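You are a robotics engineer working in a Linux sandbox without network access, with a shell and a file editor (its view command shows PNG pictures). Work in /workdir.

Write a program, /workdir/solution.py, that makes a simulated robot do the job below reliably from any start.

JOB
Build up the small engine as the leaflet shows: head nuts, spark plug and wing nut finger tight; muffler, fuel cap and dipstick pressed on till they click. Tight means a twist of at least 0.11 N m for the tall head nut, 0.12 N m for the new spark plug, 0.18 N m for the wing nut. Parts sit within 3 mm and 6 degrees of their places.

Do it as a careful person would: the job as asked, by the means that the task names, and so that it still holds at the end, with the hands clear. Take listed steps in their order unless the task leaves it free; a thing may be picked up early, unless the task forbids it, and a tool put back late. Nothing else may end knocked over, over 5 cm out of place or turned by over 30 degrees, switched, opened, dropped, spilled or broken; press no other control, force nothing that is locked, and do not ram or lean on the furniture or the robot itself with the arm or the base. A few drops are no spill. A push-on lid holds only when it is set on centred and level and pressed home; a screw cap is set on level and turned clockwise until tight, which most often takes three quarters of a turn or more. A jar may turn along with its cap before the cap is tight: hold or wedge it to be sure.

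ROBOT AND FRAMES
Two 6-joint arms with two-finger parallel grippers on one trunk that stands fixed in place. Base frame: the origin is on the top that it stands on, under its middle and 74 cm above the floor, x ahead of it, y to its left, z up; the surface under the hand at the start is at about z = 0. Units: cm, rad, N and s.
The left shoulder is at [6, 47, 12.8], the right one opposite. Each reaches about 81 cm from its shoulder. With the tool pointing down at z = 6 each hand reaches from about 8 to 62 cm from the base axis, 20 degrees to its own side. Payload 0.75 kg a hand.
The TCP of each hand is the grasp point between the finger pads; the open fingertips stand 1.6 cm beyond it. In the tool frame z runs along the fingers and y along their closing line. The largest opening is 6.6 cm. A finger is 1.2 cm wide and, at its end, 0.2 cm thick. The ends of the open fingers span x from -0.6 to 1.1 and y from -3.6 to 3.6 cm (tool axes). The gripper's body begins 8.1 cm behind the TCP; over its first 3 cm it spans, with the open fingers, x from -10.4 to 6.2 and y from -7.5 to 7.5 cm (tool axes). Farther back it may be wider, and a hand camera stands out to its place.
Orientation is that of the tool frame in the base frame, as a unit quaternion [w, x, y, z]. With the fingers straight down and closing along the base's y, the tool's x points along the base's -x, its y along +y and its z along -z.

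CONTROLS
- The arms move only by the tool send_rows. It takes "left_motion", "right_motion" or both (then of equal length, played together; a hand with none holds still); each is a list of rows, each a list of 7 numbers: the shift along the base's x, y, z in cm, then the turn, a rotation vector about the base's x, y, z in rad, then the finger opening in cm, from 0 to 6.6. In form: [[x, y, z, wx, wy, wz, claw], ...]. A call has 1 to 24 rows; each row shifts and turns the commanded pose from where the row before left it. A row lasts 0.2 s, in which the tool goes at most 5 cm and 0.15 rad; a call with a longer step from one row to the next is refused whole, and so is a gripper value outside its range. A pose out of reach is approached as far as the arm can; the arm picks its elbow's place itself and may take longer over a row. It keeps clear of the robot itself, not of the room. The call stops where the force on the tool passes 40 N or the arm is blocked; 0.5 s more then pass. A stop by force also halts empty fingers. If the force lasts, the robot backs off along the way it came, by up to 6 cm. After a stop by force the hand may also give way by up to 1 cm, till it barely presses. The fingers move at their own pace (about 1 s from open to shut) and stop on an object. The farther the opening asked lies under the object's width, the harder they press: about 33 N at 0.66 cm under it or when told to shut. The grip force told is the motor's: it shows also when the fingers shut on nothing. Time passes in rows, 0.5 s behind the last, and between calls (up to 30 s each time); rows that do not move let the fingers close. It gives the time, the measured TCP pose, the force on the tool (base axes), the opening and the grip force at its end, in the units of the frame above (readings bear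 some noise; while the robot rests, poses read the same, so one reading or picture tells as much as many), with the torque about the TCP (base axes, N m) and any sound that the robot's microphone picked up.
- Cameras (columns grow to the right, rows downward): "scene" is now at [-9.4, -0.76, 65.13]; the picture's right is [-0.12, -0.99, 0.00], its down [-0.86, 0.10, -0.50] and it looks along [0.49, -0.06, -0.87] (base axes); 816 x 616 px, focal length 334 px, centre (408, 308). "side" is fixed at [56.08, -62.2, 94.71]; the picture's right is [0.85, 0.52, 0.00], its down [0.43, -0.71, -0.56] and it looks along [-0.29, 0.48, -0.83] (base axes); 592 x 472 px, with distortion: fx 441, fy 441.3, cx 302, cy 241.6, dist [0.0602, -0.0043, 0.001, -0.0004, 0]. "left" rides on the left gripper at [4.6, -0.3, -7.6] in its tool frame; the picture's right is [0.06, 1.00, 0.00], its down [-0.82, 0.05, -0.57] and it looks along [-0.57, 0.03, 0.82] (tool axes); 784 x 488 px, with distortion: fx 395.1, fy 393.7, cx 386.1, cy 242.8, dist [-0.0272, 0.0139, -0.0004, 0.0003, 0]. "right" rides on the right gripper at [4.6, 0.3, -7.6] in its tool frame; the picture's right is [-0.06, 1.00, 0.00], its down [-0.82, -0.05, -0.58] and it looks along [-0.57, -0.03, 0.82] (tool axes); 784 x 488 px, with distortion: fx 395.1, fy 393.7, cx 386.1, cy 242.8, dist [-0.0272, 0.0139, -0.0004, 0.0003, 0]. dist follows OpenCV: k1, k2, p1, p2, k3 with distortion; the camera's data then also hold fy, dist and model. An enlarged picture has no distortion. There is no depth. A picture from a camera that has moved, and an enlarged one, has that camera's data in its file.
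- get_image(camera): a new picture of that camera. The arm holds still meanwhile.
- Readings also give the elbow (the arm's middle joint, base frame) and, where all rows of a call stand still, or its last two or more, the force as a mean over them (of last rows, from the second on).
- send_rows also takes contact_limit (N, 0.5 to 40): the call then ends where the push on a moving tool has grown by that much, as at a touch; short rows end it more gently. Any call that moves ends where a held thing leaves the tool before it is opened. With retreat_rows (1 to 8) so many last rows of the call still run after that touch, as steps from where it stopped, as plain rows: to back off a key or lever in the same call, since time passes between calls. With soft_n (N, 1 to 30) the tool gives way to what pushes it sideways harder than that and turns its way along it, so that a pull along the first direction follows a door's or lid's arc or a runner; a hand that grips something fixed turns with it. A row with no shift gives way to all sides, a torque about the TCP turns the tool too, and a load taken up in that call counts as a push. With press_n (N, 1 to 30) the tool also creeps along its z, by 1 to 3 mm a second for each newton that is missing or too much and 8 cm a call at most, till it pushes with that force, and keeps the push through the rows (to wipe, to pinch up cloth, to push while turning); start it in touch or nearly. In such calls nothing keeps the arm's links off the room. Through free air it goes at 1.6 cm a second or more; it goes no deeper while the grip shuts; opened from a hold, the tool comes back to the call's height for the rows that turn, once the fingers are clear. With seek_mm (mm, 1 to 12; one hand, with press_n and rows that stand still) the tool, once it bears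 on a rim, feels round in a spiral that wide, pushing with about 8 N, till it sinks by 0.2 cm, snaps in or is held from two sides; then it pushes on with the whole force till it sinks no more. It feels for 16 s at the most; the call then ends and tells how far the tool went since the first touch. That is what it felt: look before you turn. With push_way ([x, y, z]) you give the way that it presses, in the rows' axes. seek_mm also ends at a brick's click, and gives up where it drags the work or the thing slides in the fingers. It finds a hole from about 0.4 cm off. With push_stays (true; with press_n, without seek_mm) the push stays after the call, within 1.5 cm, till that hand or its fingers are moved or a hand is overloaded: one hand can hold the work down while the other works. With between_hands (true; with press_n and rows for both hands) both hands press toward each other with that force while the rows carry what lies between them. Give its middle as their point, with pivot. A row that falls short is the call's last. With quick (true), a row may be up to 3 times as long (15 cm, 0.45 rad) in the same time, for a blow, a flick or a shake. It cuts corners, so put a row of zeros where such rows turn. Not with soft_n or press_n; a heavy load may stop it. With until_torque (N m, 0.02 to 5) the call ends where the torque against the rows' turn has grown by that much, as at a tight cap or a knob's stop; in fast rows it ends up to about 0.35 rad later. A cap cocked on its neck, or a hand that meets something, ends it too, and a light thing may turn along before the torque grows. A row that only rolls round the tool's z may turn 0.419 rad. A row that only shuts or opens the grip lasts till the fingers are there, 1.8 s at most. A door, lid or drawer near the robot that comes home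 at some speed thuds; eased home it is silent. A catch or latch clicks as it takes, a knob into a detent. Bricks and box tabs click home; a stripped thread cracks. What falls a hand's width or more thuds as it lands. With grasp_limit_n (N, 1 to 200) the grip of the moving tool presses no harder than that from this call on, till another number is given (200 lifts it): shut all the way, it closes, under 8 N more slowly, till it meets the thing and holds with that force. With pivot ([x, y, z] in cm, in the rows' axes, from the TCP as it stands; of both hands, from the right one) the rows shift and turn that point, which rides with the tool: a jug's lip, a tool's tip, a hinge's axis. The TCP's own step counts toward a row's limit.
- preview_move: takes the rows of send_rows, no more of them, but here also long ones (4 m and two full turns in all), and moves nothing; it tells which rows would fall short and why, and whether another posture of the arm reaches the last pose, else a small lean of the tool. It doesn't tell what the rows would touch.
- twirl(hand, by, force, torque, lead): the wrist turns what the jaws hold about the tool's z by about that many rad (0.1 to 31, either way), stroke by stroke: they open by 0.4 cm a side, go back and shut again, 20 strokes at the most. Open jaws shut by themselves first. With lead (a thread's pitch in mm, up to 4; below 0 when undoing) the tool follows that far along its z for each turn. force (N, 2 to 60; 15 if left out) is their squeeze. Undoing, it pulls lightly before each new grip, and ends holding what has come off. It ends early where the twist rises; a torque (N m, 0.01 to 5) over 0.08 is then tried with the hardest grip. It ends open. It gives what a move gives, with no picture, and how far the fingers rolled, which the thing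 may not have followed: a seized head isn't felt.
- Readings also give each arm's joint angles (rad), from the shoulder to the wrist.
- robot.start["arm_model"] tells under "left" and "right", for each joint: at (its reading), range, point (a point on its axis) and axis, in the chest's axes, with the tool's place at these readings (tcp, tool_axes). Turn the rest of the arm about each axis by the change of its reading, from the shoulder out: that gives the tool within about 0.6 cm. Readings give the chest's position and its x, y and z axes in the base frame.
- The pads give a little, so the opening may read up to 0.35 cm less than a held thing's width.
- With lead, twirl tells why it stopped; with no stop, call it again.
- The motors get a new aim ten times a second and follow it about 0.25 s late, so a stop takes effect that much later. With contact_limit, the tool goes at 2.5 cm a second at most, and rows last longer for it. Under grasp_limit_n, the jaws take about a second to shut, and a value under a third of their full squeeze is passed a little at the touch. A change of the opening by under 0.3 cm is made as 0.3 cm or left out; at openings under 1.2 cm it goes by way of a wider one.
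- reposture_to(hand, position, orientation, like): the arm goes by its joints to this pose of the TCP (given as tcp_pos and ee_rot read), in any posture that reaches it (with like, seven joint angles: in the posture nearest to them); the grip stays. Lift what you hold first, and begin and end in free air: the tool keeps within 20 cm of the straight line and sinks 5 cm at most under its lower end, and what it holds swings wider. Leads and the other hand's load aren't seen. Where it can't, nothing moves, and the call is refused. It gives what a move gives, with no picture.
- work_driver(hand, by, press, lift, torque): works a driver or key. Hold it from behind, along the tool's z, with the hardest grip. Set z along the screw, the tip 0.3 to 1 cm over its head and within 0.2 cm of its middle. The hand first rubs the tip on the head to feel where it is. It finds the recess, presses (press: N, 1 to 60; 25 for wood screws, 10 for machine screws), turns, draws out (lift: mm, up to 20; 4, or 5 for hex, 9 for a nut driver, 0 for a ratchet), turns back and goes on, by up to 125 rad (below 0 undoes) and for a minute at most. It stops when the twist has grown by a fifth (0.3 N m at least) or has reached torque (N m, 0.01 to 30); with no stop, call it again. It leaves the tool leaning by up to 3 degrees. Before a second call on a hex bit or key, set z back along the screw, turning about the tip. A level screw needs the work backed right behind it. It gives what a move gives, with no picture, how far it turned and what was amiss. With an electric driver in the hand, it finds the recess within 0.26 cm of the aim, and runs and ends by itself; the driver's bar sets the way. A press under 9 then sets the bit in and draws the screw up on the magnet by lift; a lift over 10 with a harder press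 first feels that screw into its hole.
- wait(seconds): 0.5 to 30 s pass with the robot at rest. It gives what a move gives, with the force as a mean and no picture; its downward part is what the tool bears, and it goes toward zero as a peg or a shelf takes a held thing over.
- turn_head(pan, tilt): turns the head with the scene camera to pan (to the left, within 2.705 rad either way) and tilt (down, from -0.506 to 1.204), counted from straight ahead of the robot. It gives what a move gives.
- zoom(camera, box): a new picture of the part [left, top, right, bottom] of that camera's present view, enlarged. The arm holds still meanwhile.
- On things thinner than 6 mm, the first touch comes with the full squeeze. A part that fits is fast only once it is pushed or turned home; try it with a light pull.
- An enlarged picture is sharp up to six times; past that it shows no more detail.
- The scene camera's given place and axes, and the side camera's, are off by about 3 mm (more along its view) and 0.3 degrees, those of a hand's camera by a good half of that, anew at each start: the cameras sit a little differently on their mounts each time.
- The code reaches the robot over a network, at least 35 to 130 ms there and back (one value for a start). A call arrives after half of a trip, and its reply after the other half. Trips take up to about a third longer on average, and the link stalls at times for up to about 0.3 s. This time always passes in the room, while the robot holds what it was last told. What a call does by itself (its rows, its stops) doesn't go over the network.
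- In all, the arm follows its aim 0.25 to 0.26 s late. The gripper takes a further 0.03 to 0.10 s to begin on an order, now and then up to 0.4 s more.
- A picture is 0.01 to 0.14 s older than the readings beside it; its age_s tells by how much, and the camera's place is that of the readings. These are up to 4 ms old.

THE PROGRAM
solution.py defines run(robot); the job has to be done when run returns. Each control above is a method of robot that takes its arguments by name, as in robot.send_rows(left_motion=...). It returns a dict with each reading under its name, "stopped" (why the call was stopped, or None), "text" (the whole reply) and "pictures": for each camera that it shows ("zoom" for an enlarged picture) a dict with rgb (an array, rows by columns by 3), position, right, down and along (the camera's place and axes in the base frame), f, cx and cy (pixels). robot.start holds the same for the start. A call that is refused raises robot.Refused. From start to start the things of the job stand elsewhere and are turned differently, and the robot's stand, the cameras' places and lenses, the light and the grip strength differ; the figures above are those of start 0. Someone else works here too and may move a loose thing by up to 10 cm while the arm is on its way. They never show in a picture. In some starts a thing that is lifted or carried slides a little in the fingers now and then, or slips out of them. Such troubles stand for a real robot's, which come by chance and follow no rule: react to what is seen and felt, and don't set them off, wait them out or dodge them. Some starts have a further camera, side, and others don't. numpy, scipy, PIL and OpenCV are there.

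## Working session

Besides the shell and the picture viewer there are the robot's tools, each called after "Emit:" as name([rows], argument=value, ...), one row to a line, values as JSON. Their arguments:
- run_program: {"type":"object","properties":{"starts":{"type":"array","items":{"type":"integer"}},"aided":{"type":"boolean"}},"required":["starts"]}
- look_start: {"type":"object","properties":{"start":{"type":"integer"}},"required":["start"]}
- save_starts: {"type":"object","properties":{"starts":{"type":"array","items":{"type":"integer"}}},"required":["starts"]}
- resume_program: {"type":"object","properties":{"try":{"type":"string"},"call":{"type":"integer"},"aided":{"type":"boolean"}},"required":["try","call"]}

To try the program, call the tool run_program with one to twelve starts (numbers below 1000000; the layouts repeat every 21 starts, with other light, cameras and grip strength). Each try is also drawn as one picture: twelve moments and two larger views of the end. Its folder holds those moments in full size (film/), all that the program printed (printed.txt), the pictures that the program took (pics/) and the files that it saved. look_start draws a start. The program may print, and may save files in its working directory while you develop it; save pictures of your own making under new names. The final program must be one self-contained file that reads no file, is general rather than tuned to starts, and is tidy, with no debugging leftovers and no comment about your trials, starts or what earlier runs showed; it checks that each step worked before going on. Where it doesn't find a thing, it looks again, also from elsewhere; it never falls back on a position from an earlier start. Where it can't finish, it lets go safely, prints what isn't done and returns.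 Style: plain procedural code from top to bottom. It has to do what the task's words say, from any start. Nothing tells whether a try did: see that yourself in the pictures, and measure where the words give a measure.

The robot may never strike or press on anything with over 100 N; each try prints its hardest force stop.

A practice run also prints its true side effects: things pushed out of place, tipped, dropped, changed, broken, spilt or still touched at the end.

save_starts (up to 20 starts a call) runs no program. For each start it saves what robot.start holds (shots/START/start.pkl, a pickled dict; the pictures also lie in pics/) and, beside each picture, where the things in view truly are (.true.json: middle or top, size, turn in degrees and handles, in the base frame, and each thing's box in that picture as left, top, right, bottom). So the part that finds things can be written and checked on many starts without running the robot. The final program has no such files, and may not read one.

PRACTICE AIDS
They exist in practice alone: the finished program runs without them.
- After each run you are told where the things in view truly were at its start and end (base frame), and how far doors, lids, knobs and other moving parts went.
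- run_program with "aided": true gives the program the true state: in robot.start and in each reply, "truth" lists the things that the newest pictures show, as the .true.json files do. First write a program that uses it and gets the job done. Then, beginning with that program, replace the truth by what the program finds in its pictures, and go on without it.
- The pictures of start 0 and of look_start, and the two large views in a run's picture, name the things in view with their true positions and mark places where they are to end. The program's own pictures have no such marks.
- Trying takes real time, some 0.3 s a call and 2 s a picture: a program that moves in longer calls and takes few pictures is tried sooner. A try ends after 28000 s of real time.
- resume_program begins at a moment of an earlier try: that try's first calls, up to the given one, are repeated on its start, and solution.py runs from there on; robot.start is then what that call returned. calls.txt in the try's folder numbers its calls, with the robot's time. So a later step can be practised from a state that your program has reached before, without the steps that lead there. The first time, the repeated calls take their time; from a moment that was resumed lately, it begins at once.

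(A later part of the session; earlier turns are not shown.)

```bash
cd /workdir && cat src/i_grasps.py src/j_start.py
```

```text
# ---------------------------------------------------------------- choosing grasps

SPINS = pose(rotation=spins(2, np.arange(24) * 15 * DEG))
LEANS = np.arange(-180, 180, 7.5) * DEG


def gripping(hold, lean=0.0, flip=0):
    """The tool's pose in the part's frame for a grip, leaning from the part's axis."""
    square = turn(np.cross((0, 1, 0), hold.closing) * 90 * DEG)
    return backed(pose(hold.at, square @ about_z(np.pi * flip) @ about_y(np.pi - lean)), hold.depth)


@lru_cache(None)
def grasps_of(name):
    """The ways to hold a part, each with the tool's pose in the part's frame."""
    grasps = []
    for hold in KINDS[name].grips:
        hulls = [hull_planes(piece, 0) for piece in hand_pieces(hold.width)]
        endwise = hold.closing is UP
        for lean, flip in product(LEANS[::12] if endwise and KINDS[name].folds != 2 else LEANS, range(1 + (KINDS[name].folds == 1 or endwise))):
            tool = gripping(hold, lean, flip)
            points = place(inverse(tool), shape_of(name).creases[:, :3])
            if all((points @ planes[:, :3].T + planes[:, 3]).max(1).min() > -0.13 for planes in hulls):
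                grasps.append(SimpleNamespace(**vars(hold), tool=tool, lean=lean))
    return grasps


def alike(name, frame, any_spin=False):
    """The poses of a part that come to the same thing."""
    folds = KINDS[name].folds
    return frame @ SPINS[::24 if folds == 1 else 12 if folds == 2 and not any_spin else 1]


def posture_cost(joints):
    """Grows where the arm is stretched, folded, twisted or near a limit."""
    q = np.moveaxis(joints, -1, 0)
    cost = 8 * (0.8 - q[2]).clip(0) ** 2 + 4 * (q[2] - 2.6).clip(0) ** 2 + 3 * (0.7 - q[4]).clip(0) ** 2 + \
        0.12 * q[3] ** 2 + 0.03 * q[5] ** 2 + 10 * (np.abs(q[5]) - 2.7).clip(0) ** 2
    return np.where(in_range(joints), cost, np.inf)


def visit_costs(hand, tools):
    """The cost of the postures for each series of poses (series, poses, 4, 4), and those postures."""
    joints = backward(hand, tools)
    smooth = np.abs(np.diff(joints, axis=1)).max((1, 2), initial=0) < 1.0
    return np.where(smooth, posture_cost(joints).max(1), np.inf), joints


def with_room(hand, costs, joints, openings, obstacles, least=0.06):
    """Adds the cost of tight places to those costs."""
    costs, possible = costs.copy(), np.isfinite(costs)
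    if possible.any():
        rooms = [arm_room(hand, joints[possible].reshape(-1, 6), opening, obstacles) for opening in openings]
        room = np.reshape(rooms, (len(openings), possible.sum(), -1)).min((0, 2))
        costs[possible] += np.where(room > least, 0.25 / (room.clip(0) + 0.15), np.inf)
    return costs


def open_width(grasp):
    return min(grasp.width + (0.4 if grasp.sink else 0.9), 6.6)


def goals_on_engine(name, seat):
    """The poses at which a part may be let go over its seat, with their costs and the height of the way down."""
    kind = KINDS[name]
    frames = [alike(name, shifted(world.engine @ seat, UP * height), True) for height in kind.let_go]
    heights = np.repeat(kind.let_go, len(frames[0]))
    return SimpleNamespace(frames=np.vstack(frames), costs=np.abs(heights - heights[0]), rises=kind.entry + 1.5 - heights, heights=heights,
                           dearest=DEAR)


def lift_of(part):
    """How far a part has to go straight up to come free."""
    foot = part.frame[:3, 3]
    if part.seated:
        return 1.5 + max(part.seat[2, 3] + KINDS[part.name].entry - foot[2], 0)
    if 'rack' in world.furniture and distance_to(bulk_of('rack'), place(inverse(world.furniture['rack']), foot + UP * 0.5)) < 0:
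        return 1.2 + RACK_TOP - foot[2]
    return 1.5


def pick_options(part, hand, grasp):
    tools = alike(part.name, part.frame) @ grasp.tool
    tools = tools[(tools[:, 2, 2] < -0.45) & (np.abs(tools[:, 2, 1]) < 0.45)]
    costs, joints = visit_costs(hand, np.stack([backed(tools, 5.5), backed(tools, 2), tools, shifted(tools, UP * lift_of(part))], 1))
    costs += grasp.cost + 1.5 * (tools[:, 2, 2] + 1) + 6 * tools[:, 2, 1] ** 2
    for tried in world.tried:
        unlike = norm(tools[:, :3, 2] - tried[:3, 2], axis=1) + norm(np.cross(tools[:, :3, 1], tried[:3, 1]), axis=1)
        costs += 0.8 * (unlike < 0.3) * (norm(tools[:, :3, 3] - tried[:3, 3], axis=1) < 3)
    return SimpleNamespace(tools=tools, costs=costs, joints=joints)


def put_options(goals, hand, grip):
    tools = goals.frames @ grip
    index = np.nonzero((tools[:, 2, 2] < 0.15) & (np.abs(tools[:, 2, 1]) < 0.45))[0]
    tools, rises = tools[index], goals.rises[index, None] * UP
    costs, joints = visit_costs(hand, np.stack([shifted(tools, rises), shifted(tools, rises / 2), tools, backed(tools, 2.5)], 1))
    return SimpleNamespace(tools=tools, costs=costs + goals.costs[index] + 1.5 * (tools[:, 2, 2] + 1), joints=joints, index=index)


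def plan_move(part, goals, hands=HANDS):
    """The best grasp to take a part from where it is to one of some goals."""
    obstacles, options = things([part]), []
    for hand, grasp in product(hands, grasps_of(part.name)):
        picks = pick_options(part, hand, grasp)
        if np.isfinite(picks.costs).any() and grasp.cost < goals.dearest:
            puts = put_options(goals, hand, grasp.tool)
            options.append((picks.costs.min() + puts.costs.min(initial=np.inf), hand, grasp, picks, puts))
    best = SimpleNamespace(cost=np.inf)
    for bound, hand, grasp, picks, puts in sorted(options, key=lambda option: option[0]):
        if bound + 0.3 >= best.cost:
            break
        pick_costs = with_room(hand, picks.costs, picks.joints, [open_width(grasp)], obstacles)
        if pick_costs.min() + puts.costs.min() < best.cost:
            put_costs = with_room(hand, puts.costs, puts.joints, [grasp.width, min(grasp.width + KINDS[part.name].spread, 6.6)], obstacles)
            while pick_costs.min() + put_costs.min() < best.cost and not clears_base(hand, picks.joints[pick_costs.argmin(), 2]):
                pick_costs[pick_costs.argmin()] = np.inf
            if pick_costs.min() + put_costs.min() < best.cost:
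                best = SimpleNamespace(cost=pick_costs.min() + put_costs.min(), hand=hand, grasp=grasp,
                                       pick=picks.tools[pick_costs.argmin()], put=puts.tools[put_costs.argmin()],
                                       goal=puts.index[put_costs.argmin()])
    return best


def resting_pose(name, spot, lean, yaw):
    """A part on the table with its middle over a spot, its top leaning by so many degrees towards yaw."""
    shape, rotation = shape_of(name), about_z(yaw) @ about_y(lean * DEG) @ about_z(90 * DEG)
    low = (shape.creases[:, :3] @ rotation[2]).min()
    return pose((*(spot - (rotation @ shape.middle)[:2]), -low), rotation)


def free_spots(part):
    """For each arm a roomy spot in easy reach, and one between the arms."""
    spots = np.mgrid[10:46:1.5, -48:48.1:1.5].reshape(2, -1).T
    around = np.vstack([polygon(radius, 12) for radius in (0.1, 2.5, 5)])
    balls = np.dstack([spots[:, None] + around, np.ones((len(spots), len(around)))])
    obstacles = things([part])
    room = np.minimum(room_around(balls, 0.0, obstacles, False), room_around(balls + UP * 8, 0.0, obstacles, False))
    reach = np.array([norm(spots - SHOULDER[hand][:2], axis=1) for hand in HANDS])
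    merits = [room.clip(max=3) - 0.01 * (reach[k] - 38) ** 2 - 0.03 * norm(spots - part.frame[:2, 3], axis=1) for k in (0, 1)]
    return [spots[merit.argmax()] for merit in merits + [room.clip(max=3) - 0.01 * (reach.max(0) - 38) ** 2]]


def goals_on_table(part, goals):
    """Poses on the table from which the part could well be taken to its goals."""
    frames, costs = [], []
    for spot in free_spots(part):
        yaw = heading(SHOULDER[HANDS[int(spot[1] < 0)]][:2] - spot)
        for lean in set(KINDS[part.name].rests) - {180}:
            for swing in [0] if lean == 0 and KINDS[part.name].folds != 1 else [0, -50, 50] if lean else range(0, 360, 60):
                frame = resting_pose(part.name, spot, lean, yaw + swing * DEG)
                if part_room(part.name, frame[None], things([part]), False)[0] > 1:
                    stand_in = SimpleNamespace(**{**vars(part), 'frame': frame})
                    real, part.frame = part.frame, None
                    cost = plan_move(stand_in, goals).cost
                    part.frame = real
                    frames += list(alike(part.name, shifted(frame, UP * 0.1), lean == 0))
                    costs += [cost] * (len(frames) - len(costs))
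    return SimpleNamespace(frames=np.reshape(frames, (-1, 4, 4)), costs=np.array(costs), rises=np.full(len(costs), 3.0),
                           dearest=np.inf)


# ---------------------------------------------------------------- getting to know the engine and the arms

def begin(robot):
    world.robot, world.reading = robot, robot.start
    world.errors, world.sightings = np.zeros(len(ERROR_SPREADS)), []
    world.furniture, world.parts, world.ruled_out, world.tried = {}, [], [], []
    world.lenses = {hand: make_view(robot.start['pictures'][hand]) for hand in HANDS}
    world.arms = {hand: SimpleNamespace(aim=None, bias=np.zeros(6), opening=6.6, mount=inverse(read_tool(hand)) @ world.lenses[hand].frame)
                  for hand in HANDS}
    world.engine = pose((30, 0, 0))
    for hand in HANDS:
        retake(hand)


def find_engine():
    for hand in HANDS:
        park(hand)
    for pan in (0.0, 0.25, -0.25):
        ask('turn_head', pan=pan, tilt=0.98)
        view = world.lenses['scene'] = look('scene')
        starts = [pose((32, 40 * pan, 0), about_z(yaw)) for yaw in np.arange(-24, 25, 8) * DEG]
        result = search(shape_of('engine'), starts, [view], freedom((32, 40 * pan, 10), [6, 6, 0.2], [0.003, 0.003, 0.1]), 14, 5, 1200)
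        if result.score > 0.4:
            world.errors[:4] = *result.frame[:2, 3], 0, heading(result.frame[:3, 0])
            world.engine = engine_pose(world.errors)
            if sight_engine(look('scene', place(world.engine, UP * 12), 15), 1.0) is not None:
                return
    raise Trouble('the engine is not to be seen')


def viewing_pose(hand, point, distance, swing, lean, roll):
    """The tool's pose that shows a point above the fingertips; swing and roll count from the arm's own side."""
    side = heading(point - SHOULDER[hand])
    rotation = about_z(side + swing) @ about_y(np.pi - lean) @ about_z(roll)
    return pose(point, rotation) @ pose((1.5 + 0.12 * distance, 0, -distance))


def calibrate_arm(hand):
    """Looks at the engine from several sides, which shows how far the arm's readings are off."""
    park(other(hand))
    side, sighted = 1 if hand == 'left' else -1, 0
    for distance, swing, lean, roll in ((14, 0, 30, 0), (11, 45, 35, -20), (9, 0, 12, 75), (9, -40, 45, 20), (9, 0, 15, -70),
                                        (12, 20, 55, 0), (16, -20, 25, 30)):
        joints = backward(hand, viewing_pose(hand, place(world.engine, UP * DECK), distance, *np.array([swing * side, lean, roll * side]) * DEG))
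        if sighted < 5 and in_range(joints):
            travel(hand, joints)
            sighted += sight_engine(look(hand), (6, 3, 1.5, 1, 0.8)[sighted]) is not None
    if sighted < 3:
        raise Trouble(f'the {hand} hand does not see the engine')
    park(hand, watching=True)
    sight_engine(look(hand, place(world.engine, UP * DECK), 12), 1.5)
```

```bash
cd /workdir && cat src/k_handling.py
```

```text
# ---------------------------------------------------------------- seeing a part from close by

FINE = [0.2, 0.15, 0.1, 0.07, 0.05, 0.04]


def new_part(name, frame):
    return SimpleNamespace(name=name, frame=frame, hand=None, in_hand=None, seat=None, seated=False)


def lose(part, why):
    world.parts = [kept for kept in world.parts if kept is not part]
    raise Trouble(f'the {part.name} {why}')


def middle_of(name, frame):
    return place(frame, shape_of(name).middle)


def twins(name, frame):
    """A pose, and for a hexagon also the one that is turned on by half a face."""
    return list(frame @ SPINS[:3 if KINDS[name].folds == 6 else 1:2])


def resting_freedom(name, frame, reach, height=0.15):
    spin = min(0.3 * reach, 0.2) if name not in KINDS or KINDS[name].folds or tilt(frame) > 0.5 else 0.0
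    return freedom(middle_of(name, frame), [reach, reach, height], [0.012, 0.012, spin])


def sight_part(part, start, views, reach):
    """Fits a part that stands about in some views, the newest first; tells whether it is there."""
    hide_behind(views, [part])
    result = search(shape_of(part.name), twins(part.name, start), views, resting_freedom(part.name, start, reach * 0.6), reach)
    if result.score > 0.4 and result.count > 20:
        part.frame = result.frame
        return True
    return False


def sight_held(part, views):
    """Fits a part in the fingers. It likely sits as before, but it may have slid."""
    hide_behind(views, [part])
    tool, shape = tool_now(part.hand), shape_of(part.name)
    before, pivot, axes = tool @ part.in_hand, place(tool, UP * 1.1), tool[:3, :3]
    free = freedom(pivot, [0.06, 0.07, 0.06], [0.03, 0.03, 0.03], axes)
    result = max((fit(shape, start, views, free, FINE) for start in twins(part.name, before)), key=lambda found: found.score)
    starts = [start for angle in (0, -0.1, 0.1, -0.2, 0.2, -0.3, 0.3) for start in twins(part.name, turned(before, axes[:, 1] * angle, pivot))]
    slid = search(shape, starts, views, freedom(pivot, [0.3, 0.08, 0.3], [0.04, 0.1, 0.04], axes), 1.0, 2)
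    if slid.score > result.score + 0.08:
        result = slid
    if result.score < 0.3 or result.count < 15 or width_now(part.hand) < 0.2:
        raise Trouble(f'the {part.name} is not in the hand')
    part.in_hand = inverse(tool) @ result.frame


def views_round(part, hand):
    """Views of a part's seat from the working hand, the idle hand and the head, and the seat's pose in them."""
    park(other(hand), watching=True)
    views = [look(hand)]
    engine = sight_engine(views[0])
    engine = world.engine if engine is None else engine
    for camera in (other(hand), 'scene'):
        view = look(camera, place(engine, (*part.seat[:2, 3], DECK + 1)), 9)
        result = fit_engine(view, 0.7)
        if result is not None:
            view.frame = engine @ inverse(result.frame) @ view.frame
            views.append(view)
    return views, engine @ part.seat


def sight_seated(part, hand):
    """Fits a part on or above its seat; gives its height, or None if it isn't there."""
    kind, shape = KINDS[part.name], shape_of(part.name)
    views, seat = views_round(part, hand)
    seat, turns = unspun(part.name, seat, part.frame), np.arange(6 if kind.folds == 6 else 1) * 10 * DEG
    play = 0.12 if part.name in ('element', 'strainer') else 0.04
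    free = freedom(middle_of(part.name, seat), [play, play, 0.4], [0.015, 0.015, 0.15 if kind.folds > 1 else 0.01])
    starts = [shifted(seat, UP * height) @ pose(rotation=about_z(angle)) for height in np.arange(0, kind.entry + 0.3, 0.4) for angle in turns]
    result = search(shape, starts, hide_behind(views, [part]), free, 0.3, 3)
    if result.score < 0.35 or result.count < 15:
        return None
    part.frame = result.frame
    return place(inverse(seat), result.frame[:3, 3])[2]


# ---------------------------------------------------------------- taking and putting

NUDGES = [(0, 0), (0, 0), (0.1, 0), (-0.1, 0), (0, 0.1), (0, -0.1)]


def unspun(name, target, frame):
    """The target, turned about its axis as the frame is, if the part's spin makes no difference."""
    if KINDS[name].folds == 1:
        return target
    rotation = (inverse(target) @ frame)[:3, :3]
    return target @ pose(rotation=about_z(np.arctan2(rotation[1, 0] - rotation[0, 1], rotation[0, 0] + rotation[1, 1])))


def carried_along(name, before, after):
    """The least motion that takes a part from one pose to another."""
    return (after if KINDS[name].folds == 2 else unspun(name, after, before)) @ inverse(before)


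def tool_for(part, target, like):
    """The tool's pose, nearest to another one, that brings the held part to a target."""
    return unspun(part.name, target, like @ part.in_hand) @ inverse(part.in_hand)


def take(part, plan):
    """Picks a part up; if it lies so that the plan no longer serves, tells so and leaves it."""
    hand, grasp, arm, start = plan.hand, plan.grasp, world.arms[plan.hand], part.frame
    park(other(hand))
    world.tried.append(plan.pick)
    arm.opening = min(open_width(grasp) + 1.0, 6.6)
    travel(hand, backward(hand, backed(plan.pick, 5.5)))
    views = []
    for back in (2.8, 0):
        views.insert(0, look(hand))
        if not sight_part(part, start, views, 1.5):
            world.tried.pop()
            world.ruled_out.append((part.name, middle_of(part.name, start)))
            lose(part, 'is not where it was')
        pick = carried_along(part.name, start, part.frame) @ plan.pick
        if back and arm_room(hand, backward(hand, line(backed(pick, 4), pick, 4)), open_width(grasp), things([part])).min() < -0.05:
            return False
        arm.opening = open_width(grasp)
        glide(hand, backed(pick, back), 0.8, back > 0)
        settle(hand, backed(pick, back), 0.06 if grasp.sink else 0.1, UP * TIP)
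    if grasp.sink:
        set_fingers(hand, 0, grasp_limit_n=3)
        glide(hand, backed(pick, -grasp.sink), 0.15, False)
    set_fingers(hand, 0, grasp_limit_n=KINDS[part.name].squeeze)
    tool, lift = tool_now(hand), lift_of(part)
    part.hand, part.in_hand, part.seated = hand, inverse(tool) @ part.frame, False
    part.in_hand[1, 3] -= place(part.in_hand, grasp.at)[1]
    glide(hand, shifted(tool, UP * lift), 0.5, False)
    sight_held(part, [look(hand)])
    return True


def height_over(part, seat):
    return place(inverse(seat), (tool_now(part.hand) @ part.in_hand)[:3, 3])[2]


def lower_into(part, put, lowest):
    """Brings the held part over its seat and down to a height above it; where it catches, tries again close by."""
    hand, kind = part.hand, KINDS[part.name]
    travel(hand, backward(hand, tool_for(part, shifted(world.engine @ part.seat, UP * (kind.entry + 1.5)), put)))
    for attempt, nudge in enumerate(NUDGES):
        for above in (0.8, 0.25)[attempt > 0:]:
            views, seat = views_round(part, hand)
            sight_held(part, views)
            target = shifted(seat, (*nudge, 0))
            settle(hand, tool_for(part, shifted(target, UP * (kind.entry + above)), put), 0.04 + 0.1 * above, part.in_hand[:3, 3])
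        for height in sorted({max(kind.entry - 0.7, lowest), lowest}, reverse=True):
            glide(hand, tool_for(part, shifted(target, UP * height), put), 0.25, False)
            if height_over(part, seat) > max(height, kind.stop) + min(0.35, (kind.entry - kind.stop) / 2):
                break
        else:
            return shifted(seat, UP * kind.stop)
        glide(hand, tool_for(part, shifted(target, UP * (kind.entry + 0.8)), put), 0.5, False)
    raise Trouble(f'the {part.name} does not go in')


def let_go(part, frame):
    hand = part.hand
    frame = unspun(part.name, frame, tool_now(hand) @ part.in_hand)
    set_fingers(hand, width_now(hand) + 0.3 + KINDS[part.name].spread)
    part.hand, part.frame = None, frame
    glide(hand, backed(tool_now(hand), 3.5), 0.7)


def put_down(part, put, target):
    """Sets the held part on the table."""
    hand = part.hand
    travel(hand, backward(hand, tool_for(part, shifted(target, UP * 3), put)))
    glide(hand, tool_for(part, shifted(target, UP * 0.5), put), 0.6)
    glide(hand, tool_for(part, shifted(target, -UP * 0.15), put), 0.2, False)
    let_go(part, shifted(target, -UP * 0.1))


def bring(part):
    """Takes a part, by way of the table if it lies awkwardly, and sets it on its seat; gives the hand that did it."""
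    for _ in range(6):
        goals = goals_on_engine(part.name, part.seat)
        plan = plan_move(part, goals)
        if plan.cost > 4.5:
            table = goals_on_table(part, goals)
            first = plan_move(part, table)
            if first.cost + 1 < plan.cost:
                if take(part, first):
                    put_down(part, first.put, table.frames[first.goal])
                continue
        if np.isfinite(plan.cost) and take(part, plan):
            frame, part.seated = lower_into(part, plan.put, goals.heights[plan.goal]), True
            let_go(part, frame)
            return plan.hand
    raise Trouble(f'there is no way to take the {part.name}')


# ---------------------------------------------------------------- screwing and pressing

def twist_now(hand):
    """The torque against a clockwise turn, the wrist's friction included."""
    return -np.dot(world.reading[hand + '_wrist_torque'], tool_now(hand)[:3, 2])


def roll(hand, angle, opening, joints=None, **limits):
    """Sets the fingers and turns the last joint alone, the others resting at some angles; tells if it got through."""
    arm, count = world.arms[hand], int(abs(angle) / 0.41) + 1
    rows = [[0.0] * 6 + [opening]] * (opening != arm.opening)
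    if joints is not None:
        aim = np.r_[aim_for(hand, joints)[:5], arm.aim[5]]
        rows += [row for row, _ in rows_through(hand, [aim], opening)]
        arm.aim = aim
    rows += [[0.0] * 3 + (forward(hand, arm.aim)[:3, 2] * angle / count).tolist() + [opening]] * count
    arm.aim, arm.opening = arm.aim + angle * np.eye(6)[5], opening
    if ask('send_rows', **{hand + '_motion': rows}, **limits)['stopped']:
        retake(hand)
        return False
    return True


def from_above(part, hold, opening, lean_cost, sweep):
    """The hand and the pose for a grip along a part's axis, leaning no more than the reach asks."""
    point, options = place(part.frame, hold.at), []
    for hand, lean in product(HANDS, np.array([0, 2, 3, 4, 5, 6.5, 10, 15, 22]) * DEG):
        axis = np.cross(UP, unit((SHOULDER[hand] - point) * [1, 1, 0]))
        tools = np.array([turned(frame @ gripping(hold), axis * lean, point) for frame in part.frame @ SPINS[::24 // (KINDS[part.name].folds or 8)]])
        costs, joints = visit_costs(hand, tools[:, None])
        room = arm_room(hand, joints[:, 0], opening, things([part]))
        costs += lean_cost * lean + np.where((room.min() if sweep else room) > 0, 0, 10) + 0.1 * np.abs(joints[:, 0, 5] + sweep)
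        options.append((costs.min(), hand, tools[costs.argmin()]))
    cost, hand, tool = min(options, key=lambda option: option[0])
    if cost > 10:
        raise Trouble(f'the {part.name} is out of reach')
    return hand, tool


def hover_over(part, hand, tool):
    """Goes to just above a pose at a part on its seat and looks; gives the corrected pose and the part's height."""
    start, kind = part.frame, KINDS[part.name]
    park(other(hand), watching=True)
    joints = backward(hand, tool)
    travel(hand, raised(hand, joints, 3))
    height = sight_seated(part, hand)
    if height is None:
        lose(part, 'is not on its place')
    spin = heading((inverse(start) @ part.frame)[:3, 0]) * bool(kind.folds)
    spin = wrapped(spin, 2 * np.pi / (kind.folds or 1))
    return shifted(tool, part.frame[:3, 3] - start[:3, 3]) @ pose(rotation=about_z(-spin)), height


def wrist_friction(hand):
    opening, twists = world.arms[hand].opening, []
    for angle in (0.15, -0.15):
        roll(hand, angle, opening, grasp_limit_n=200)
        twists.append(twist_now(hand))
    return np.clip((twists[0] - twists[1]) / 2, 0.07, 0.2)


def screw_down(part):
    """Turns a part down its thread until it is tight: in long strokes at first, then feeling the twist step by step."""
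    kind = KINDS[part.name]
    thread, face, lead = kind.thread, 2 * np.pi / kind.folds, kind.thread.pitch / (2 * np.pi)
    opening, end = thread.hold.width + 0.75, (face * (5.4 // face) + thread.play) / 2
    hand, tool = from_above(part, thread.hold, opening, 25, end)
    arm = world.arms[hand]
    arm.opening = opening
    tool, first = hover_over(part, hand, tool)
    glide(hand, backed(tool, 1.2), 0.6)
    settle(hand, tool, 0.07, UP)
    friction, twist, wary, play = wrist_friction(hand), 0.0, 0, thread.play
    height = kind.stop if first > kind.stop - 0.25 else first
    while twist < thread.twist and height > -0.4:
        joints = backward(hand, shifted(tool, UP * (max(height, 0) - first)))
        if arm.aim[5] > end - 0.05 and twist < 0.1 or arm.aim[5] > 2.9:
            roll(hand, -face * ((arm.aim[5] + end + 0.1 - thread.play) // face) - thread.play, opening, joints)
            settle(hand, forward(hand, np.r_[joints[:5], joints_now(hand)[5]]), 0.2, UP)
            play = thread.play
        before, free = joints_now(hand)[5], min(end - arm.aim[5], (height - 0.08) / lead + play)
        rest = joints if arm.opening == opening else None
        if free > 0.5 and wary <= 0 and twist < 0.1:
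            wary = 0 if roll(hand, free, thread.shut, rest, until_torque=0.16) else 2
        else:
            roll(hand, 0.08 if twist > 0.1 or wary == 2 else 0.3, thread.shut, rest)
            wary -= 1
        done = max(joints_now(hand)[5] - before, 0.05)
        twist, height, play = twist_now(hand) - friction, height - max(done - play, 0) * lead, max(play - done, 0)
        if width_now(hand) < 1.0:
            twist, height = 0.0, -1.0
    roll(hand, -thread.play / 2, opening + 0.3)
    glide(hand, forward(hand, raised(hand, joints_now(hand), 3)), 0.7)
    if twist < thread.twist:
        raise Trouble(f'the {part.name} does not get tight')
    return hand


def press_home(part):
    """Pushes a part down with the shut fingers, harder and harder, until it clicks or is down."""
    hand, tool = from_above(part, grip(KINDS[part.name].top, 0, TIP), 0.0, 3, 0)
    world.arms[hand].opening = 2.0
    tool, height = hover_over(part, hand, tool)
    set_fingers(hand, 0, grasp_limit_n=200)
    settle(hand, shifted(tool, UP * 0.3), 0.1, UP * TIP)
    for force in (10, 17, 24, 30):
        reply = ask('send_rows', **{hand + '_motion': [[0.0] * 7] * 10}, press_n=force, push_way=[0, 0, -1])
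        if reply.get('heard') or reply['stopped'] or tool_now(hand)[2, 3] < tool[2, 3] - height - 0.1:
            break
    retake(hand)
    world.arms[hand].opening = 2.0
    travel(hand, raised(hand, joints_now(hand), 3.5))
    return hand
```

```bash
cd /workdir && cat src/l_survey.py src/m_job.py; cat dev.py harness.py
```

```text
# ---------------------------------------------------------------- finding the things on the table

CELL = 0.2


def steep_pixels(view):
    image = level_image(view, 0)
    return np.uint8(norm(np.dstack([cv2.Sobel(image, -1, 1, 0), cv2.Sobel(image, -1, 0, 1)]), axis=-1) > 0.6)


def table_corners(view):
    """The near right and the far left corner of the top in reach; its sides show as long straight edges."""
    x, y = np.mgrid[-1:75:0.5, -70:70:0.5]
    grid = np.dstack([x, y, 0 * x])
    seen = unhidden(hide_behind([view])[0], grid.reshape(-1, 3), 0.5).reshape(x.shape)
    steep = seen * sample(cv2.dilate(steep_pixels(view), np.ones((3, 3))), project(view, grid))
    xs, ys = (values[steep.sum(axis) > 0.7 * seen.sum(axis).clip(40)] for values, axis in ((x[:, 0], 1), (y[0], 0)))
    return np.array([[-1, ys[ys < -40].max(initial=-70) + 0.5], [xs[xs > 55].min(initial=75) - 0.5, ys[ys > 40].min(initial=70) - 0.5]])


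def on_table(view, pixels):
    lens = [[view.focal[0], 0, view.centre[0]], [0, view.focal[1], view.centre[1]], [0, 0, 1]]
    rays = cv2.undistortPoints(pixels[:, None].astype(float), np.array(lens), view.dist)[:, 0]
    rays = np.c_[rays, np.ones(len(rays))] @ view.frame[:3, :3].T
    return view.frame[:3, 3] + rays * (view.frame[2, 3] / np.maximum(-rays[:, 2:], 1e-3))


def blobs_in(view):
    """Clusters of sharp edges that no known thing accounts for, each as points on the table."""
    low, high = world.table
    points = on_table(view, np.vstack([np.argwhere(steep_pixels(view))[:, ::-1], (0, 0)]))[:, :2]
    cells = np.unique(((points[((points > low) & (points < high)).all(1)] - low) / CELL).astype(int), axis=0)
    points = np.c_[low + (cells + 0.5) * CELL, np.zeros(len(cells))]
    seen = unhidden(hide_behind([view])[0], points, 0.5)
    marks = np.zeros(((high - low) / CELL + 1).astype(int), np.uint8)
    marks[tuple(cells[seen].T)] = 1
    labels = cv2.connectedComponents(cv2.dilate(marks, np.ones((4, 4))))[1][tuple(cells.T)] * seen
    blobs = [points[labels == label] for label in np.unique(labels[seen])]
    return sorted((blob for blob in blobs if len(blob) > 7), key=lambda blob: -len(blob))


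def circle_round(blob):
    centre = (blob.min(0) + blob.max(0)) / 2
    return centre, norm(blob - centre, axis=1).max()


def resting_poses(name, view, point):
    """The ways in which a thing could rest so that its middle is seen at a point of the table."""
    shape, eye, poses = shape_of(name), view.frame[:3, 3], []
    folds, rests = (KINDS[name].folds, KINDS[name].rests) if name in KINDS else (2, [0])
    for lean in rests:
        period = 2 * np.pi if lean % 180 else 2 * np.pi / folds if folds else 0.01
        for yaw in period * spread(period * shape.size, 0.45, 1, 48):
            frame = shifted(resting_pose(name, np.zeros(2), lean, yaw), UP * STAND_TOP * (name == 'gasket'))
            poses.append(shifted(frame, (point + (eye - point) * middle_of(name, frame)[2] / eye[2]) * [1, 1, 0]))
    return poses


def tint_match(name, frame, view):
    """How well a thing's colour against the table's is that of its kind, from 0 to 1."""
    shape, colours = shape_of(name), []
    inside = np.argwhere(shape.grid < 0) * shape.step + shape.low
    around = middle_of(name, frame) * [1, 1, 0] + np.c_[polygon(shape.size + 2.5, 60), np.zeros(60)]
    for points in (place(frame, inside[::1 + len(inside) // 300]), around):
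        points = points[unhidden(view, points) | (np.arange(len(points)) == 0)]
        colours.append(np.median(sample(level_image(view, 1), project(view, points) / 2), 0))
    (red, green, blue), (bright, ruddy) = colours[0] - colours[1], TINTS[name]
    return np.exp(-0.5 * (((red + green + blue) / 3 - bright) / 0.45) ** 2 -
                  0.5 * ((red - (green + blue) / 2 - ruddy) / (0.15 + 0.25 * ruddy)) ** 2)


def missing():
    names = [name for name, _ in things()]
    return [name for name in TINTS if names.count(name) < (len(KINDS[name].seats) if name in KINDS else 1)]


def look_in_rack(rack, view):
    """Finds the parts that stand in the rack's holes."""
    for name in sorted(set(missing()) & set(RACK_FEET)):
        hide_behind([view])
        starts = [rack @ pose((0, hole, RACK_FEET[name])) for hole in RACK_HOLES]
        result = max((search(shape_of(name), twins(name, start), [view], resting_freedom(name, start, 0.3), 0.5) for start in starts),
                     key=lambda found: found.score)
        if result.score > 0.4:
            world.parts.append(new_part(name, result.frame))


def identify(blob, view):
    """Fits the missing things to a blob and notes the one that matches, if any."""
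    (point, radius), eye, best = circle_round(blob), view.frame[:3, 3], (0.38, None, None)
    for name in missing():
        shape = shape_of(name)
        if 0.3 < shape.size / radius < 2.2 and not any(name == wrong and norm((spot - point)[:2]) < 3 for wrong, spot in world.ruled_out):
            starts, reach = resting_poses(name, view, point), max(abs(radius - shape.size), 1.0) + 0.3
            result = search(shape, starts, [view], resting_freedom(name, starts[-1], reach, 0.04), reach, 3, 500)
            if result.score > 0.42 and result.count > 0.6 * len(own_edges(shape, result.frame, eye, 500)):
                covered = hidden_by_shape(bulk_of(name), result.frame, blob, eye, 0.3).mean()
                best = max(best, (result.score * covered ** 0.5 * tint_match(name, result.frame, view), name, result.frame), key=lambda option: option[0])
    _, name, frame = best
    if name == 'rack':
        world.furniture['rack'] = frame
        look_in_rack(frame, view)
    elif name:
        world.parts.append(new_part(name, frame))
    if name == 'gasket':
        world.furniture['stand'] = shifted(frame, -UP * STAND_TOP)
    return name is not None


def find_with(camera):
    """Looks for what is missing; gives the view and the middles of the blobs that stay unexplained."""
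    whole, unexplained = look(camera), []
    for rough in blobs_in(whole):
        point, radius = circle_round(rough)
        if missing() and unhidden(hide_behind([whole])[0], rough, 0.5).sum() > 7:
            view, found = look(camera, point, max(radius + 3, 7)), True
            while found:
                found = False
                for blob in blobs_in(view):
                    centre = circle_round(blob)[0]
                    if not found and norm(blob - point, axis=1).min() < radius + 0.5 and all(norm(centre - spot) > 0.7 for spot in unexplained):
                        found = identify(blob, view)
                        unexplained += [centre] * (not found and len(blob) > 30)
    return hide_behind([whole])[0], unexplained


def well_shown(view, spots, farthest):
    pixels = project(view, spots)
    shown = (np.abs(pixels / view.size - 0.5) < 0.43).all(1) & (norm(spots - view.frame[:3, 3], axis=1) < farthest)
    shown[shown] = unhidden(view, spots[shown] + UP * 0.8, 1.2)
    return shown


def best_lookout(spots, weights):
    """The hand and the posture that show most of some spots on the table."""
    best, order = (0, None, None), np.searchsorted(np.cumsum(weights), spread(12, 1) * weights.sum())
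    for hand, target, swing, lean in product(HANDS, spots[np.unique(order)], (-0.7, 0, 0.7), (0.15, 0.6)):
        joints = backward(hand, viewing_pose(hand, target, 20, swing, lean, 0))
        if posture_cost(joints) < 1 and path_room(hand, joints[None])[0] > 2:
            view = lens_view(hand, forward(hand, joints) @ world.arms[hand].mount)
            gain = weights @ well_shown(hide_behind([hide_behind_robot(view, hand, {hand: joints})])[0], spots, 45)
            best = max(best, (gain, hand, joints), key=lambda option: option[0])
    return best[1:]


def find_leaflet():
    """The leaflet stands in the arms' way, and its pictures aren't to be taken for parts."""
    view, results = hide_behind([look('scene')])[0], []
    for y in range(-45, 46, 15):
        starts = [pose((50, y, 0), about_z(yaw * DEG)) for yaw in range(-20, 21, 5)]
        results.append(search(shape_of('leaflet'), starts, [view], freedom((55, y, 10), [6, 6, 0.1], [0.002, 0.002, 0.1]), 10, 3, 600))
    best = max(results, key=lambda result: result.score * (result.count > 100))
    if best.score > 0.42:
        world.furniture['leaflet'] = best.frame
    world.table = table_corners(view)


def survey():
    """Finds all loose things anew: with the head camera, then with the hands' where that one can't see."""
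    world.parts = [part for part in world.parts if part.seated]
    for hand in HANDS:
        park(hand)
    if 'gasket' in missing():
        world.furniture.pop('stand', None)
    if 'rack' in world.furniture:
        look_in_rack(world.furniture['rack'], look('scene', world.furniture['rack'][:3, 3] + UP * 5, 12))
    (x0, y0), (x1, y1) = world.table
    spots = np.mgrid[x0:x1:1.5, y0:y1:1.5, :1].reshape(3, -1).T
    spots = spots[room_around(spots[:, None] + UP * 0.3, 0.0, things(), False) > 0.7]
    view, unexplained = find_with('scene')
    weights = np.where(well_shown(view, spots, 130), 0.02, 1.0)
    for spot in unexplained:
        weights[norm(spots - spot, axis=1) < 2] = 4
    for _ in range(10):
        hand, joints = best_lookout(spots, weights) if missing() else (None, None)
        if hand is None:
            break
        park(other(hand))
        world.arms[hand].opening = 6.6
        travel(hand, joints)
        weights[well_shown(find_with(hand)[0], spots, 45)] *= 0.1


# ---------------------------------------------------------------- the job

def look_at_seat(part):
    """Brings a hand's camera to a part's seat; gives the hand."""
    point, options = middle_of(part.name, world.engine @ part.seat), []
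    for hand, swing, lean in product(HANDS, (-0.5, 0, 0.5), (0.15, 0.4)):
        joints = backward(hand, viewing_pose(hand, point, 8, swing, lean, 0))
        options.append((posture_cost(joints) + 0.01 * norm(point - SHOULDER[hand]) + 10 * (path_room(hand, joints[None])[0] < 1), hand, joints))
    _, hand, joints = min(options, key=lambda option: option[0])
    park(other(hand), watching=True)
    world.arms[hand].opening = 6.6
    travel(hand, joints)
    return hand


def height_on_seat(part, hand):
    """How high a part stands over its place, as the hand sees it from where it is or from a better place."""
    height = sight_seated(part, hand)
    if height is None:
        height = sight_seated(part, look_at_seat(part))
    if height is None:
        lose(part, 'is not on its place')
    return height


def part_for(name, seat):
    """The part that is on this seat already, else the handiest loose one; one that is nowhere may have fallen into place."""
    for searched in (False, True):
        parts = [part for part in world.parts if part.name == name and (part.seat is seat or not part.seated)]
        for part in parts:
            part.seat = seat
        if len(parts) > 1:
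            return min(parts, key=lambda part: -1 if part.seated else plan_move(part, goals_on_engine(name, seat)).cost)
        if parts:
            return parts[0]
        if not searched:
            survey()
    part = new_part(name, world.engine @ seat)
    part.seat, part.seated = seat, True
    world.parts.append(part)
    height_on_seat(part, look_at_seat(part))
    return part


def fit_on(name, seat):
    """Sets a part on its seat, fastens it and checks that it is down."""
    kind, part = KINDS[name], part_for(name, seat)
    height = height_on_seat(part, look_at_seat(part) if part.seated else bring(part))
    if height > kind.stop + 0.35 and not kind.top:
        height = height_on_seat(part, bring(part))
    if kind.thread:
        height = height_on_seat(part, screw_down(part))
    if kind.top and height > 0.2:
        height = height_on_seat(part, press_home(part))
    if height > 0.25:
        raise Trouble(f'the {name} stands too high')
    world.tried.clear()


def set_aside(part):
    """Sets a held part on a free spot of the table."""
    table = goals_on_table(part, goals_on_engine(part.name, part.seat))
    table.costs = table.costs.clip(max=10)
    puts = put_options(table, part.hand, inverse(part.in_hand))
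    costs = with_room(part.hand, puts.costs, puts.joints, [width_now(part.hand) + 1], things([part]))
    if np.isfinite(costs).any():
        put_down(part, puts.tools[costs.argmin()], table.frames[puts.index[costs.argmin()]])
    else:
        put_down(part, world.tried[-1], part.frame)


def clear_hands():
    """Empties the hands safely and takes them out of the way."""
    for hand in HANDS:
        part = held_by(hand)
        if part and width_now(hand) > 0.2:
            set_aside(part)
        elif part:
            world.parts = [kept for kept in world.parts if kept is not part]
        if world.arms[hand].opening < width_now(hand) - 0.2:
            set_fingers(hand, width_now(hand) + 0.8)
        park(hand)


def persist(action, *arguments):
    """Does a step, starting over with clear hands after any trouble; tells whether it got done."""
    for attempt in range(6):
        try:
            if attempt:
                clear_hands()
            action(*arguments)
            return True
        except (Trouble, world.robot.Refused) as trouble:
            print(f'trouble: {trouble}')
    return False


def get_ready():
    find_engine()
    find_leaflet()
    for hand in HANDS:
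        calibrate_arm(hand)
    survey()


def run(robot):
    begin(robot)
    steps = [(name, seat) for name, kind in KINDS.items() for seat in kind.seats]
    if persist(get_ready):
        while steps and persist(fit_on, *steps[0]):
            steps.pop(0)
    persist(clear_hands)
    print('not done: ' + ', '.join(name for name, _ in steps) if steps else 'the engine is built')
import glob, pickle, json, time, sys
def load_src(g, upto='z'):
    for f in sorted(glob.glob('/workdir/src/*.py')):
        if f.split('/')[-1][0]<=upto: exec(compile(open(f).read(),f,'exec'),g)
load_src(globals())
np.set_printoptions(precision=2,suppress=True,linewidth=170)
from montage import montage
from cam import loadcam, loadrun
def draw(view,items,scale=1,crop=None,gain=1.0,label=None):
    """items: (shape,frame[,colour]); crop: (point, half size cm)"""
    im=cv2.convertScaleAbs(view.rgb[:,:,::-1],alpha=gain); o=np.zeros(2)
    if crop is not None:
        c=project(view,np.array(crop[0],float)); r=crop[1]*pixels_per_cm(view,np.array(crop[0],float)); scale=crop[2]/(2*r); o=c-r
        im=cv2.warpAffine(im,np.c_[np.eye(2)*scale,-o*scale],(crop[2],crop[2]),flags=cv2.INTER_CUBIC)
    else: im=cv2.warpAffine(im,np.c_[np.eye(2)*scale,[0,0]],tuple((view.size*scale).astype(int)),flags=cv2.INTER_CUBIC)
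    for it in items:
        e=visible_edges(it[0],it[1],view)
        for u in (project(view,place(it[1],e[:,:3]))-o)*scale: cv2.circle(im,(int(u[0]*16),int(u[1]*16)),14,it[2] if len(it)>2 else (0,255,0),-1,cv2.LINE_AA,4)
    if label: cv2.putText(im,label,(4,18),0,0.55,(255,255,0),2)
    return im
exec(open('/workdir/devtruth.py').read())
exec(open('/workdir/harness.py').read())
"""Development harness: logs calls, saves overlays and checkpoints. exec'd into dev's globals."""
import os, traceback
class Logged:
    def __init__(s,robot,n=0):
        s.r=robot; s.start=robot.start; s.Refused=robot.Refused; s.n=n; s.truth={}; s.log=[]; s.eat(robot.start); s.verbose=False
    def eat(s,r):
        T=r.get('truth') or []
        if isinstance(T,dict): T=T.get('things',[])
        s.last_truth=T
        for t in T: s.truth[(t['name'],tuple(t['centre']))]=t
    def __getattr__(s,name):
        def call(**k):
            r=getattr(s.r,name)(**k); s.n+=1; s.eat(r)
            s.log.append((s.n,name,k,{a:b for a,b in r.items() if a not in('pictures','truth')}))
            odd=[f'{a}={str(b)[:110]}' for a,b in r.items() if (a=='stopped' and b) or 'reach' in a or 'sound' in a or 'hear' in a]
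            if odd: say('   !',name,*odd)
            if s.verbose in k: h=[a[:-7] for a in k if 'motion' in a][0]; say('   .',{a:b for a,b in k.items() if 'motion' not in a},r[h+'_tcp_pos'],r[h+'_ft_force'],brief(r))
            return r
        return call
KNOWN=('stopped','text','pictures','truth','time_s','chest position','chest axes','head pan, tilt')
def brief(r):
    return ' '.join(f'{a}={b}' for a,b in r.items() if a not in KNOWN and not a.startswith(('left_','right_')) and 'joints allow' not in a)
def say(*a):
    with open('log.txt','a') as f: print(f"[{getattr(world,'robot',None) and world.robot.n}|{world.reading['time_s']:.0f}s]" if hasattr(world,'reading') else '',*a,file=f)
def state(h):
    r=world.reading; return f"w={r[h+'_gripper_width']} g={r[h+'_grasp_force']} F={r[h+'_ft_force']} M={r[h+'_wrist_torque']}"
def checkpoint(tag):
    d={k:v for k,v in vars(world).items() if k!='robot'}
    for v in d['lenses'].values(): v.levels={}; v.things=[]
    pickle.dump(d,open(f'ck_{world.robot.n}.pkl','wb')); say('== checkpoint',tag)
def restore(robot,path):
    vars(world).update(pickle.load(open(path,'rb'))); world.robot=Logged(robot,int(path.split('ck_')[-1][:-4]))
def snap(tag,view,items,point,half,px=420):
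    os.makedirs('ov',exist_ok=True); snap.k+=1
    cv2.imwrite(f'ov/{world.robot.n:04d}_{snap.k%100:02d}_{tag.replace(" ","_")}.jpg',draw(view,items,crop=(point,half,px),gain=1.25,label=f'{world.robot.n} {tag}'),[1,88])
snap.k=0
def keep(tag,**k):
    """Stores a view with its context for work offline."""
    os.makedirs('views',exist_ok=True)
    vs=[SimpleNamespace(**{**vars(v),'levels':{},'things':[],'rgb':cv2.imencode('.jpg',v.rgb,[1,97])[1]}) for v in k.pop('views')]
    pickle.dump(dict(k,views=vs,things=things(),tag=tag),open(f'views/{world.robot.n:04d}_{tag.replace(" ","_")}.pkl','wb'))
def unkeep(f):
    d=pickle.load(open(f,'rb'))
    for v in d['views']: v.rgb=cv2.imdecode(v.rgb,1)
    return d
def wrap(name):
    def deco(f):
        inner=globals()[name]; globals()[name]=lambda *a,**k: f(inner,*a,**k)
    return deco
LAST=SimpleNamespace(result=None,all=[])
def instrument():
    @wrap('fit')
    def _(f,*a,**k): LAST.result=f(*a,**k); LAST.all=LAST.all[-20:]+[LAST.result]; return LAST.result
    @wrap('search')
    def _(f,*a,**k): LAST.result=f(*a,**k); return LAST.result
    @wrap('sight_engine')
    def _(f,view,reach=0.25):
        E=world.engine; F=view.frame; r=f(view,reach); R=LAST.result
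        say(f'  engine {view.camera} score {R.score:.2f} n {R.count} off',place(inverse(E)@R.frame,UP*DECK)-UP*DECK,(difference(E,R.frame)[3:]/DEG).round(1),'' if r is None else f'left {place(inverse(world.engine)@r,UP*DECK)-UP*DECK}')
        if r is None or reach>.5: snap('engine',view,[(shape_of('engine'),view.frame@inverse(F)@R.frame)],place(world.engine,UP*DECK),12,520)
        return r
    @wrap('sight_part')
    def _(f,part,P,views,*a,**k):
        ok=f(part,P,views,*a,**k); R=LAST.result; m=middle_of(part.name,R.frame)
        say(f'  part {part.name} {ok} score {R.score:.2f} n {R.count} off',m-middle_of(part.name,P),(difference(P,unspun(part.name,R.frame,P) if KINDS[part.name].folds!=2 else R.frame)[3:]/DEG).round(1))
        snap(f'see {part.name} {R.score:.2f}',views[0],[(shape_of(part.name),R.frame)],m,shape_of(part.name).size+.6); keep('see '+part.name,views=views,name=part.name,frame=R.frame,start=P); return ok
    @wrap('sight_seated')
    def _(f,part,*a,**k):
        P=part.frame; h=f(part,*a,**k); R=LAST.result; m=middle_of(part.name,R.frame)
        say(f'  seated {part.name} {h if h is None else round(h,2)} score {R.score:.2f} n {R.count} at',place(inverse(world.engine@part.seat),R.frame[:3,3]),'tilt',round(tilt(R.frame)/DEG,1))
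        for v in LAST.views: snap(f'set {part.name} {R.score:.2f}',v,[(shape_of(part.name),R.frame)],m,shape_of(part.name).size+1.2)
        keep('set '+part.name,views=LAST.views,name=part.name,frame=R.frame,start=P,seat=LAST.seat); return h
    @wrap('views_round')
    def _(f,*a,**k): LAST.views,LAST.seat=f(*a,**k); return LAST.views,LAST.seat
    @wrap('fit_engine')
    def _(f,view,reach):
        r=f(view,reach); R=LAST.result
        if reach==0.7:
            say(f'  engine side {view.camera} score {R.score:.2f} n {R.count} off',place(inverse(world.engine)@R.frame,UP*DECK)-UP*DECK,(difference(world.engine,R.frame)[3:]/DEG).round(1))
            if r is None: snap('engine',view,[(shape_of('engine'),R.frame)],place(world.engine,UP*DECK),12,520)
        return r
    @wrap('sight_held')
    def _(f,part,views,*a,**k):
        P=part.in_hand; LAST.all=[]; T=tool_now(part.hand)
        try: f(part,views,*a,**k)
        finally:
            R=min(LAST.all,key=lambda r:norm(r.frame-T@part.in_hand)); Q=inverse(T)@R.frame; m=middle_of(part.name,R.frame)
            say(f'  held {part.name} score {R.score:.2f} ({LAST.all[0].score:.2f}/{LAST.result.score:.2f}) n {R.count} off',middle_of(part.name,Q)-middle_of(part.name,P),(difference(P,unspun(part.name,Q,P))[3:]/DEG).round(1),f'w={width_now(part.hand)}')
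            for v in views: snap(f'held {part.name} {R.score:.2f}',v,[(shape_of(part.name),R.frame)],m,shape_of(part.name).size+.8)
            keep('held '+part.name,views=views,name=part.name,frame=R.frame,tool=T,start=T@P)
    @wrap('roll')
    def _(f,hand,angle,opening,*a,**k):
        q=joints_now(hand)[5]; ok=f(hand,angle,opening,*a,**k)
        if opening<2 and (angle>.4 or twist_now(hand)>.19): say(f'  roll {joints_now(hand)[5]-q:.2f}/{angle:.2f} twist {twist_now(hand):.2f} w={width_now(hand)}',place(inverse(world.engine),place(tool_now(hand),UP)),round(180-tilt(tool_now(hand))/DEG,1))
        return ok
    @wrap('plan_move')
    def _(f,part,*a,**k):
        b=f(part,*a,**k)
        if any(part is p for p in world.parts): say(f'  plan {part.name} at',part.frame[:3,3].round(1),f'{b.cost:.2f}',*((b.hand,'lean',round(b.grasp.lean/DEG),backward(b.hand,b.pick).round(1),backward(b.hand,b.put).round(1)) if b.cost<1e9 else ()))
        return b
    @wrap('settle')
    def _(f,hand,target,tolerance=0.05,point=(0,0,0)):
        n=world.robot.n; f(hand,target,tolerance,point); now=tool_now(hand)
        say(f'  settle {world.robot.n-n} calls',place(now,point)-place(target,point),round(norm(difference(target,now)[3:])/DEG,2))
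    @wrap('height_over')
    def _(f,part,seat):
        r=f(part,seat); say('  over seat',place(inverse(seat),(tool_now(part.hand)@part.in_hand)[:3,3]),state(part.hand)); return r
    @wrap('set_fingers')
    def _(f,hand,*a,**k): f(hand,*a,**k); say('  fingers',a,state(hand))
    @wrap('identify')
    def _(f,blob,view):
        n=len(things()); r=f(blob,view); c,rad=circle_round(blob)
        if view.camera!='scene' and (r or len(blob)>30):
            new=things()[-1] if r else None
            say('  blob',view.camera,c[:2].round(),len(blob),new and new[0]); snap('blob',view,[(shape_of(new[0]),new[1])] if r else [],c,rad+2,240)
        return r
    @wrap('find_with')
    def _(f,camera):
        r=f(camera); say(' found with',camera,'missing',missing())
        if camera!='scene': keep('survey',views=[r[0]])
        return r
    @wrap('survey')
    def _(f):
        f(); say('survey:',*[f'{p.name}{middle_of(p.name,p.frame)[:2].round().astype(int)}' for p in world.parts if not p.seated]); checkpoint('survey')
    @wrap('fit_on')
    def _(f,name,seat):
        say('STEP',name)
        try: f(name,seat)
        except Exception as e: say('TROUBLE',e,[f'{q.name}:{q.lineno}' for q in traceback.extract_tb(e.__traceback__) if q.name!='_'][1:]); raise
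        p=[p for p in world.parts if p.seat is seat and p.seated][0]; truth_of(p); world.count=getattr(world,'count',0)+1; checkpoint('done '+name)
    @wrap('clear_hands')
    def _(f):
        try: f()
        except Exception as e: say('TROUBLE clear',e,[f'{q.name}:{q.lineno}' for q in traceback.extract_tb(e.__traceback__) if q.name!='_'][1:]); raise
    @wrap('press_home')
    def _(f,part):
        world.robot.verbose='press_n'
        try: return f(part)
        finally: world.robot.verbose=False
def steps_from(n,until=19):
    steps=[(name,seat) for name,kind in KINDS.items() for seat in kind.seats]
    for p in world.parts:
        if p.seat is not None: p.seat=[q for m,q in steps if m==p.name and np.allclose(q[:2,3],p.seat[:2,3])][0]
    for k in range(n,until):
        world.count=k
        if not persist(fit_on,*steps[k]): print('gave up at',steps[k][0]); break
    persist(clear_hands)
def start_number(): return int(os.getcwd().split('start')[-1].split('_')[0])
def guarded(f):
    t=time.time()
    try: f()
    except Exception as e: say(traceback.format_exc()); print(repr(e))
    say('real',round(time.time()-t),'cpu',round(time.process_time())); pickle.dump(world.robot.log,open('log.pkl','wb'))

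def sheet(files,out='/workdir/v/a.png',cols=5,px=300):
    montage([cv2.resize(i,(px,px*i.shape[0]//i.shape[1]),interpolation=cv2.INTER_AREA) for i in map(cv2.imread,files)],cols,out)
def check(part,hand):
    m=middle_of(part.name,part.frame)
    for cam in (hand,'scene'):
        v=look(cam) if cam==hand else look('scene',m,6); hide_behind([v],[part]); snap('set '+part.name,v,[(shape_of(part.name),part.frame)],m,shape_of(part.name).size+1.5)
        keep('set '+part.name,views=[v],name=part.name,frame=part.frame)
    truth_of(part,m)
def truth_of(part,m=None):
    m=middle_of(part.name,part.frame) if m is None else m
    say('  truth',[(np.round(t['centre']-m,2),t['centre'][2],t['yaw'],t['tilt']) for t in world.robot.last_truth if NAMES.get(t['name'])==part.name and norm(m-t['centre'])<6])
```

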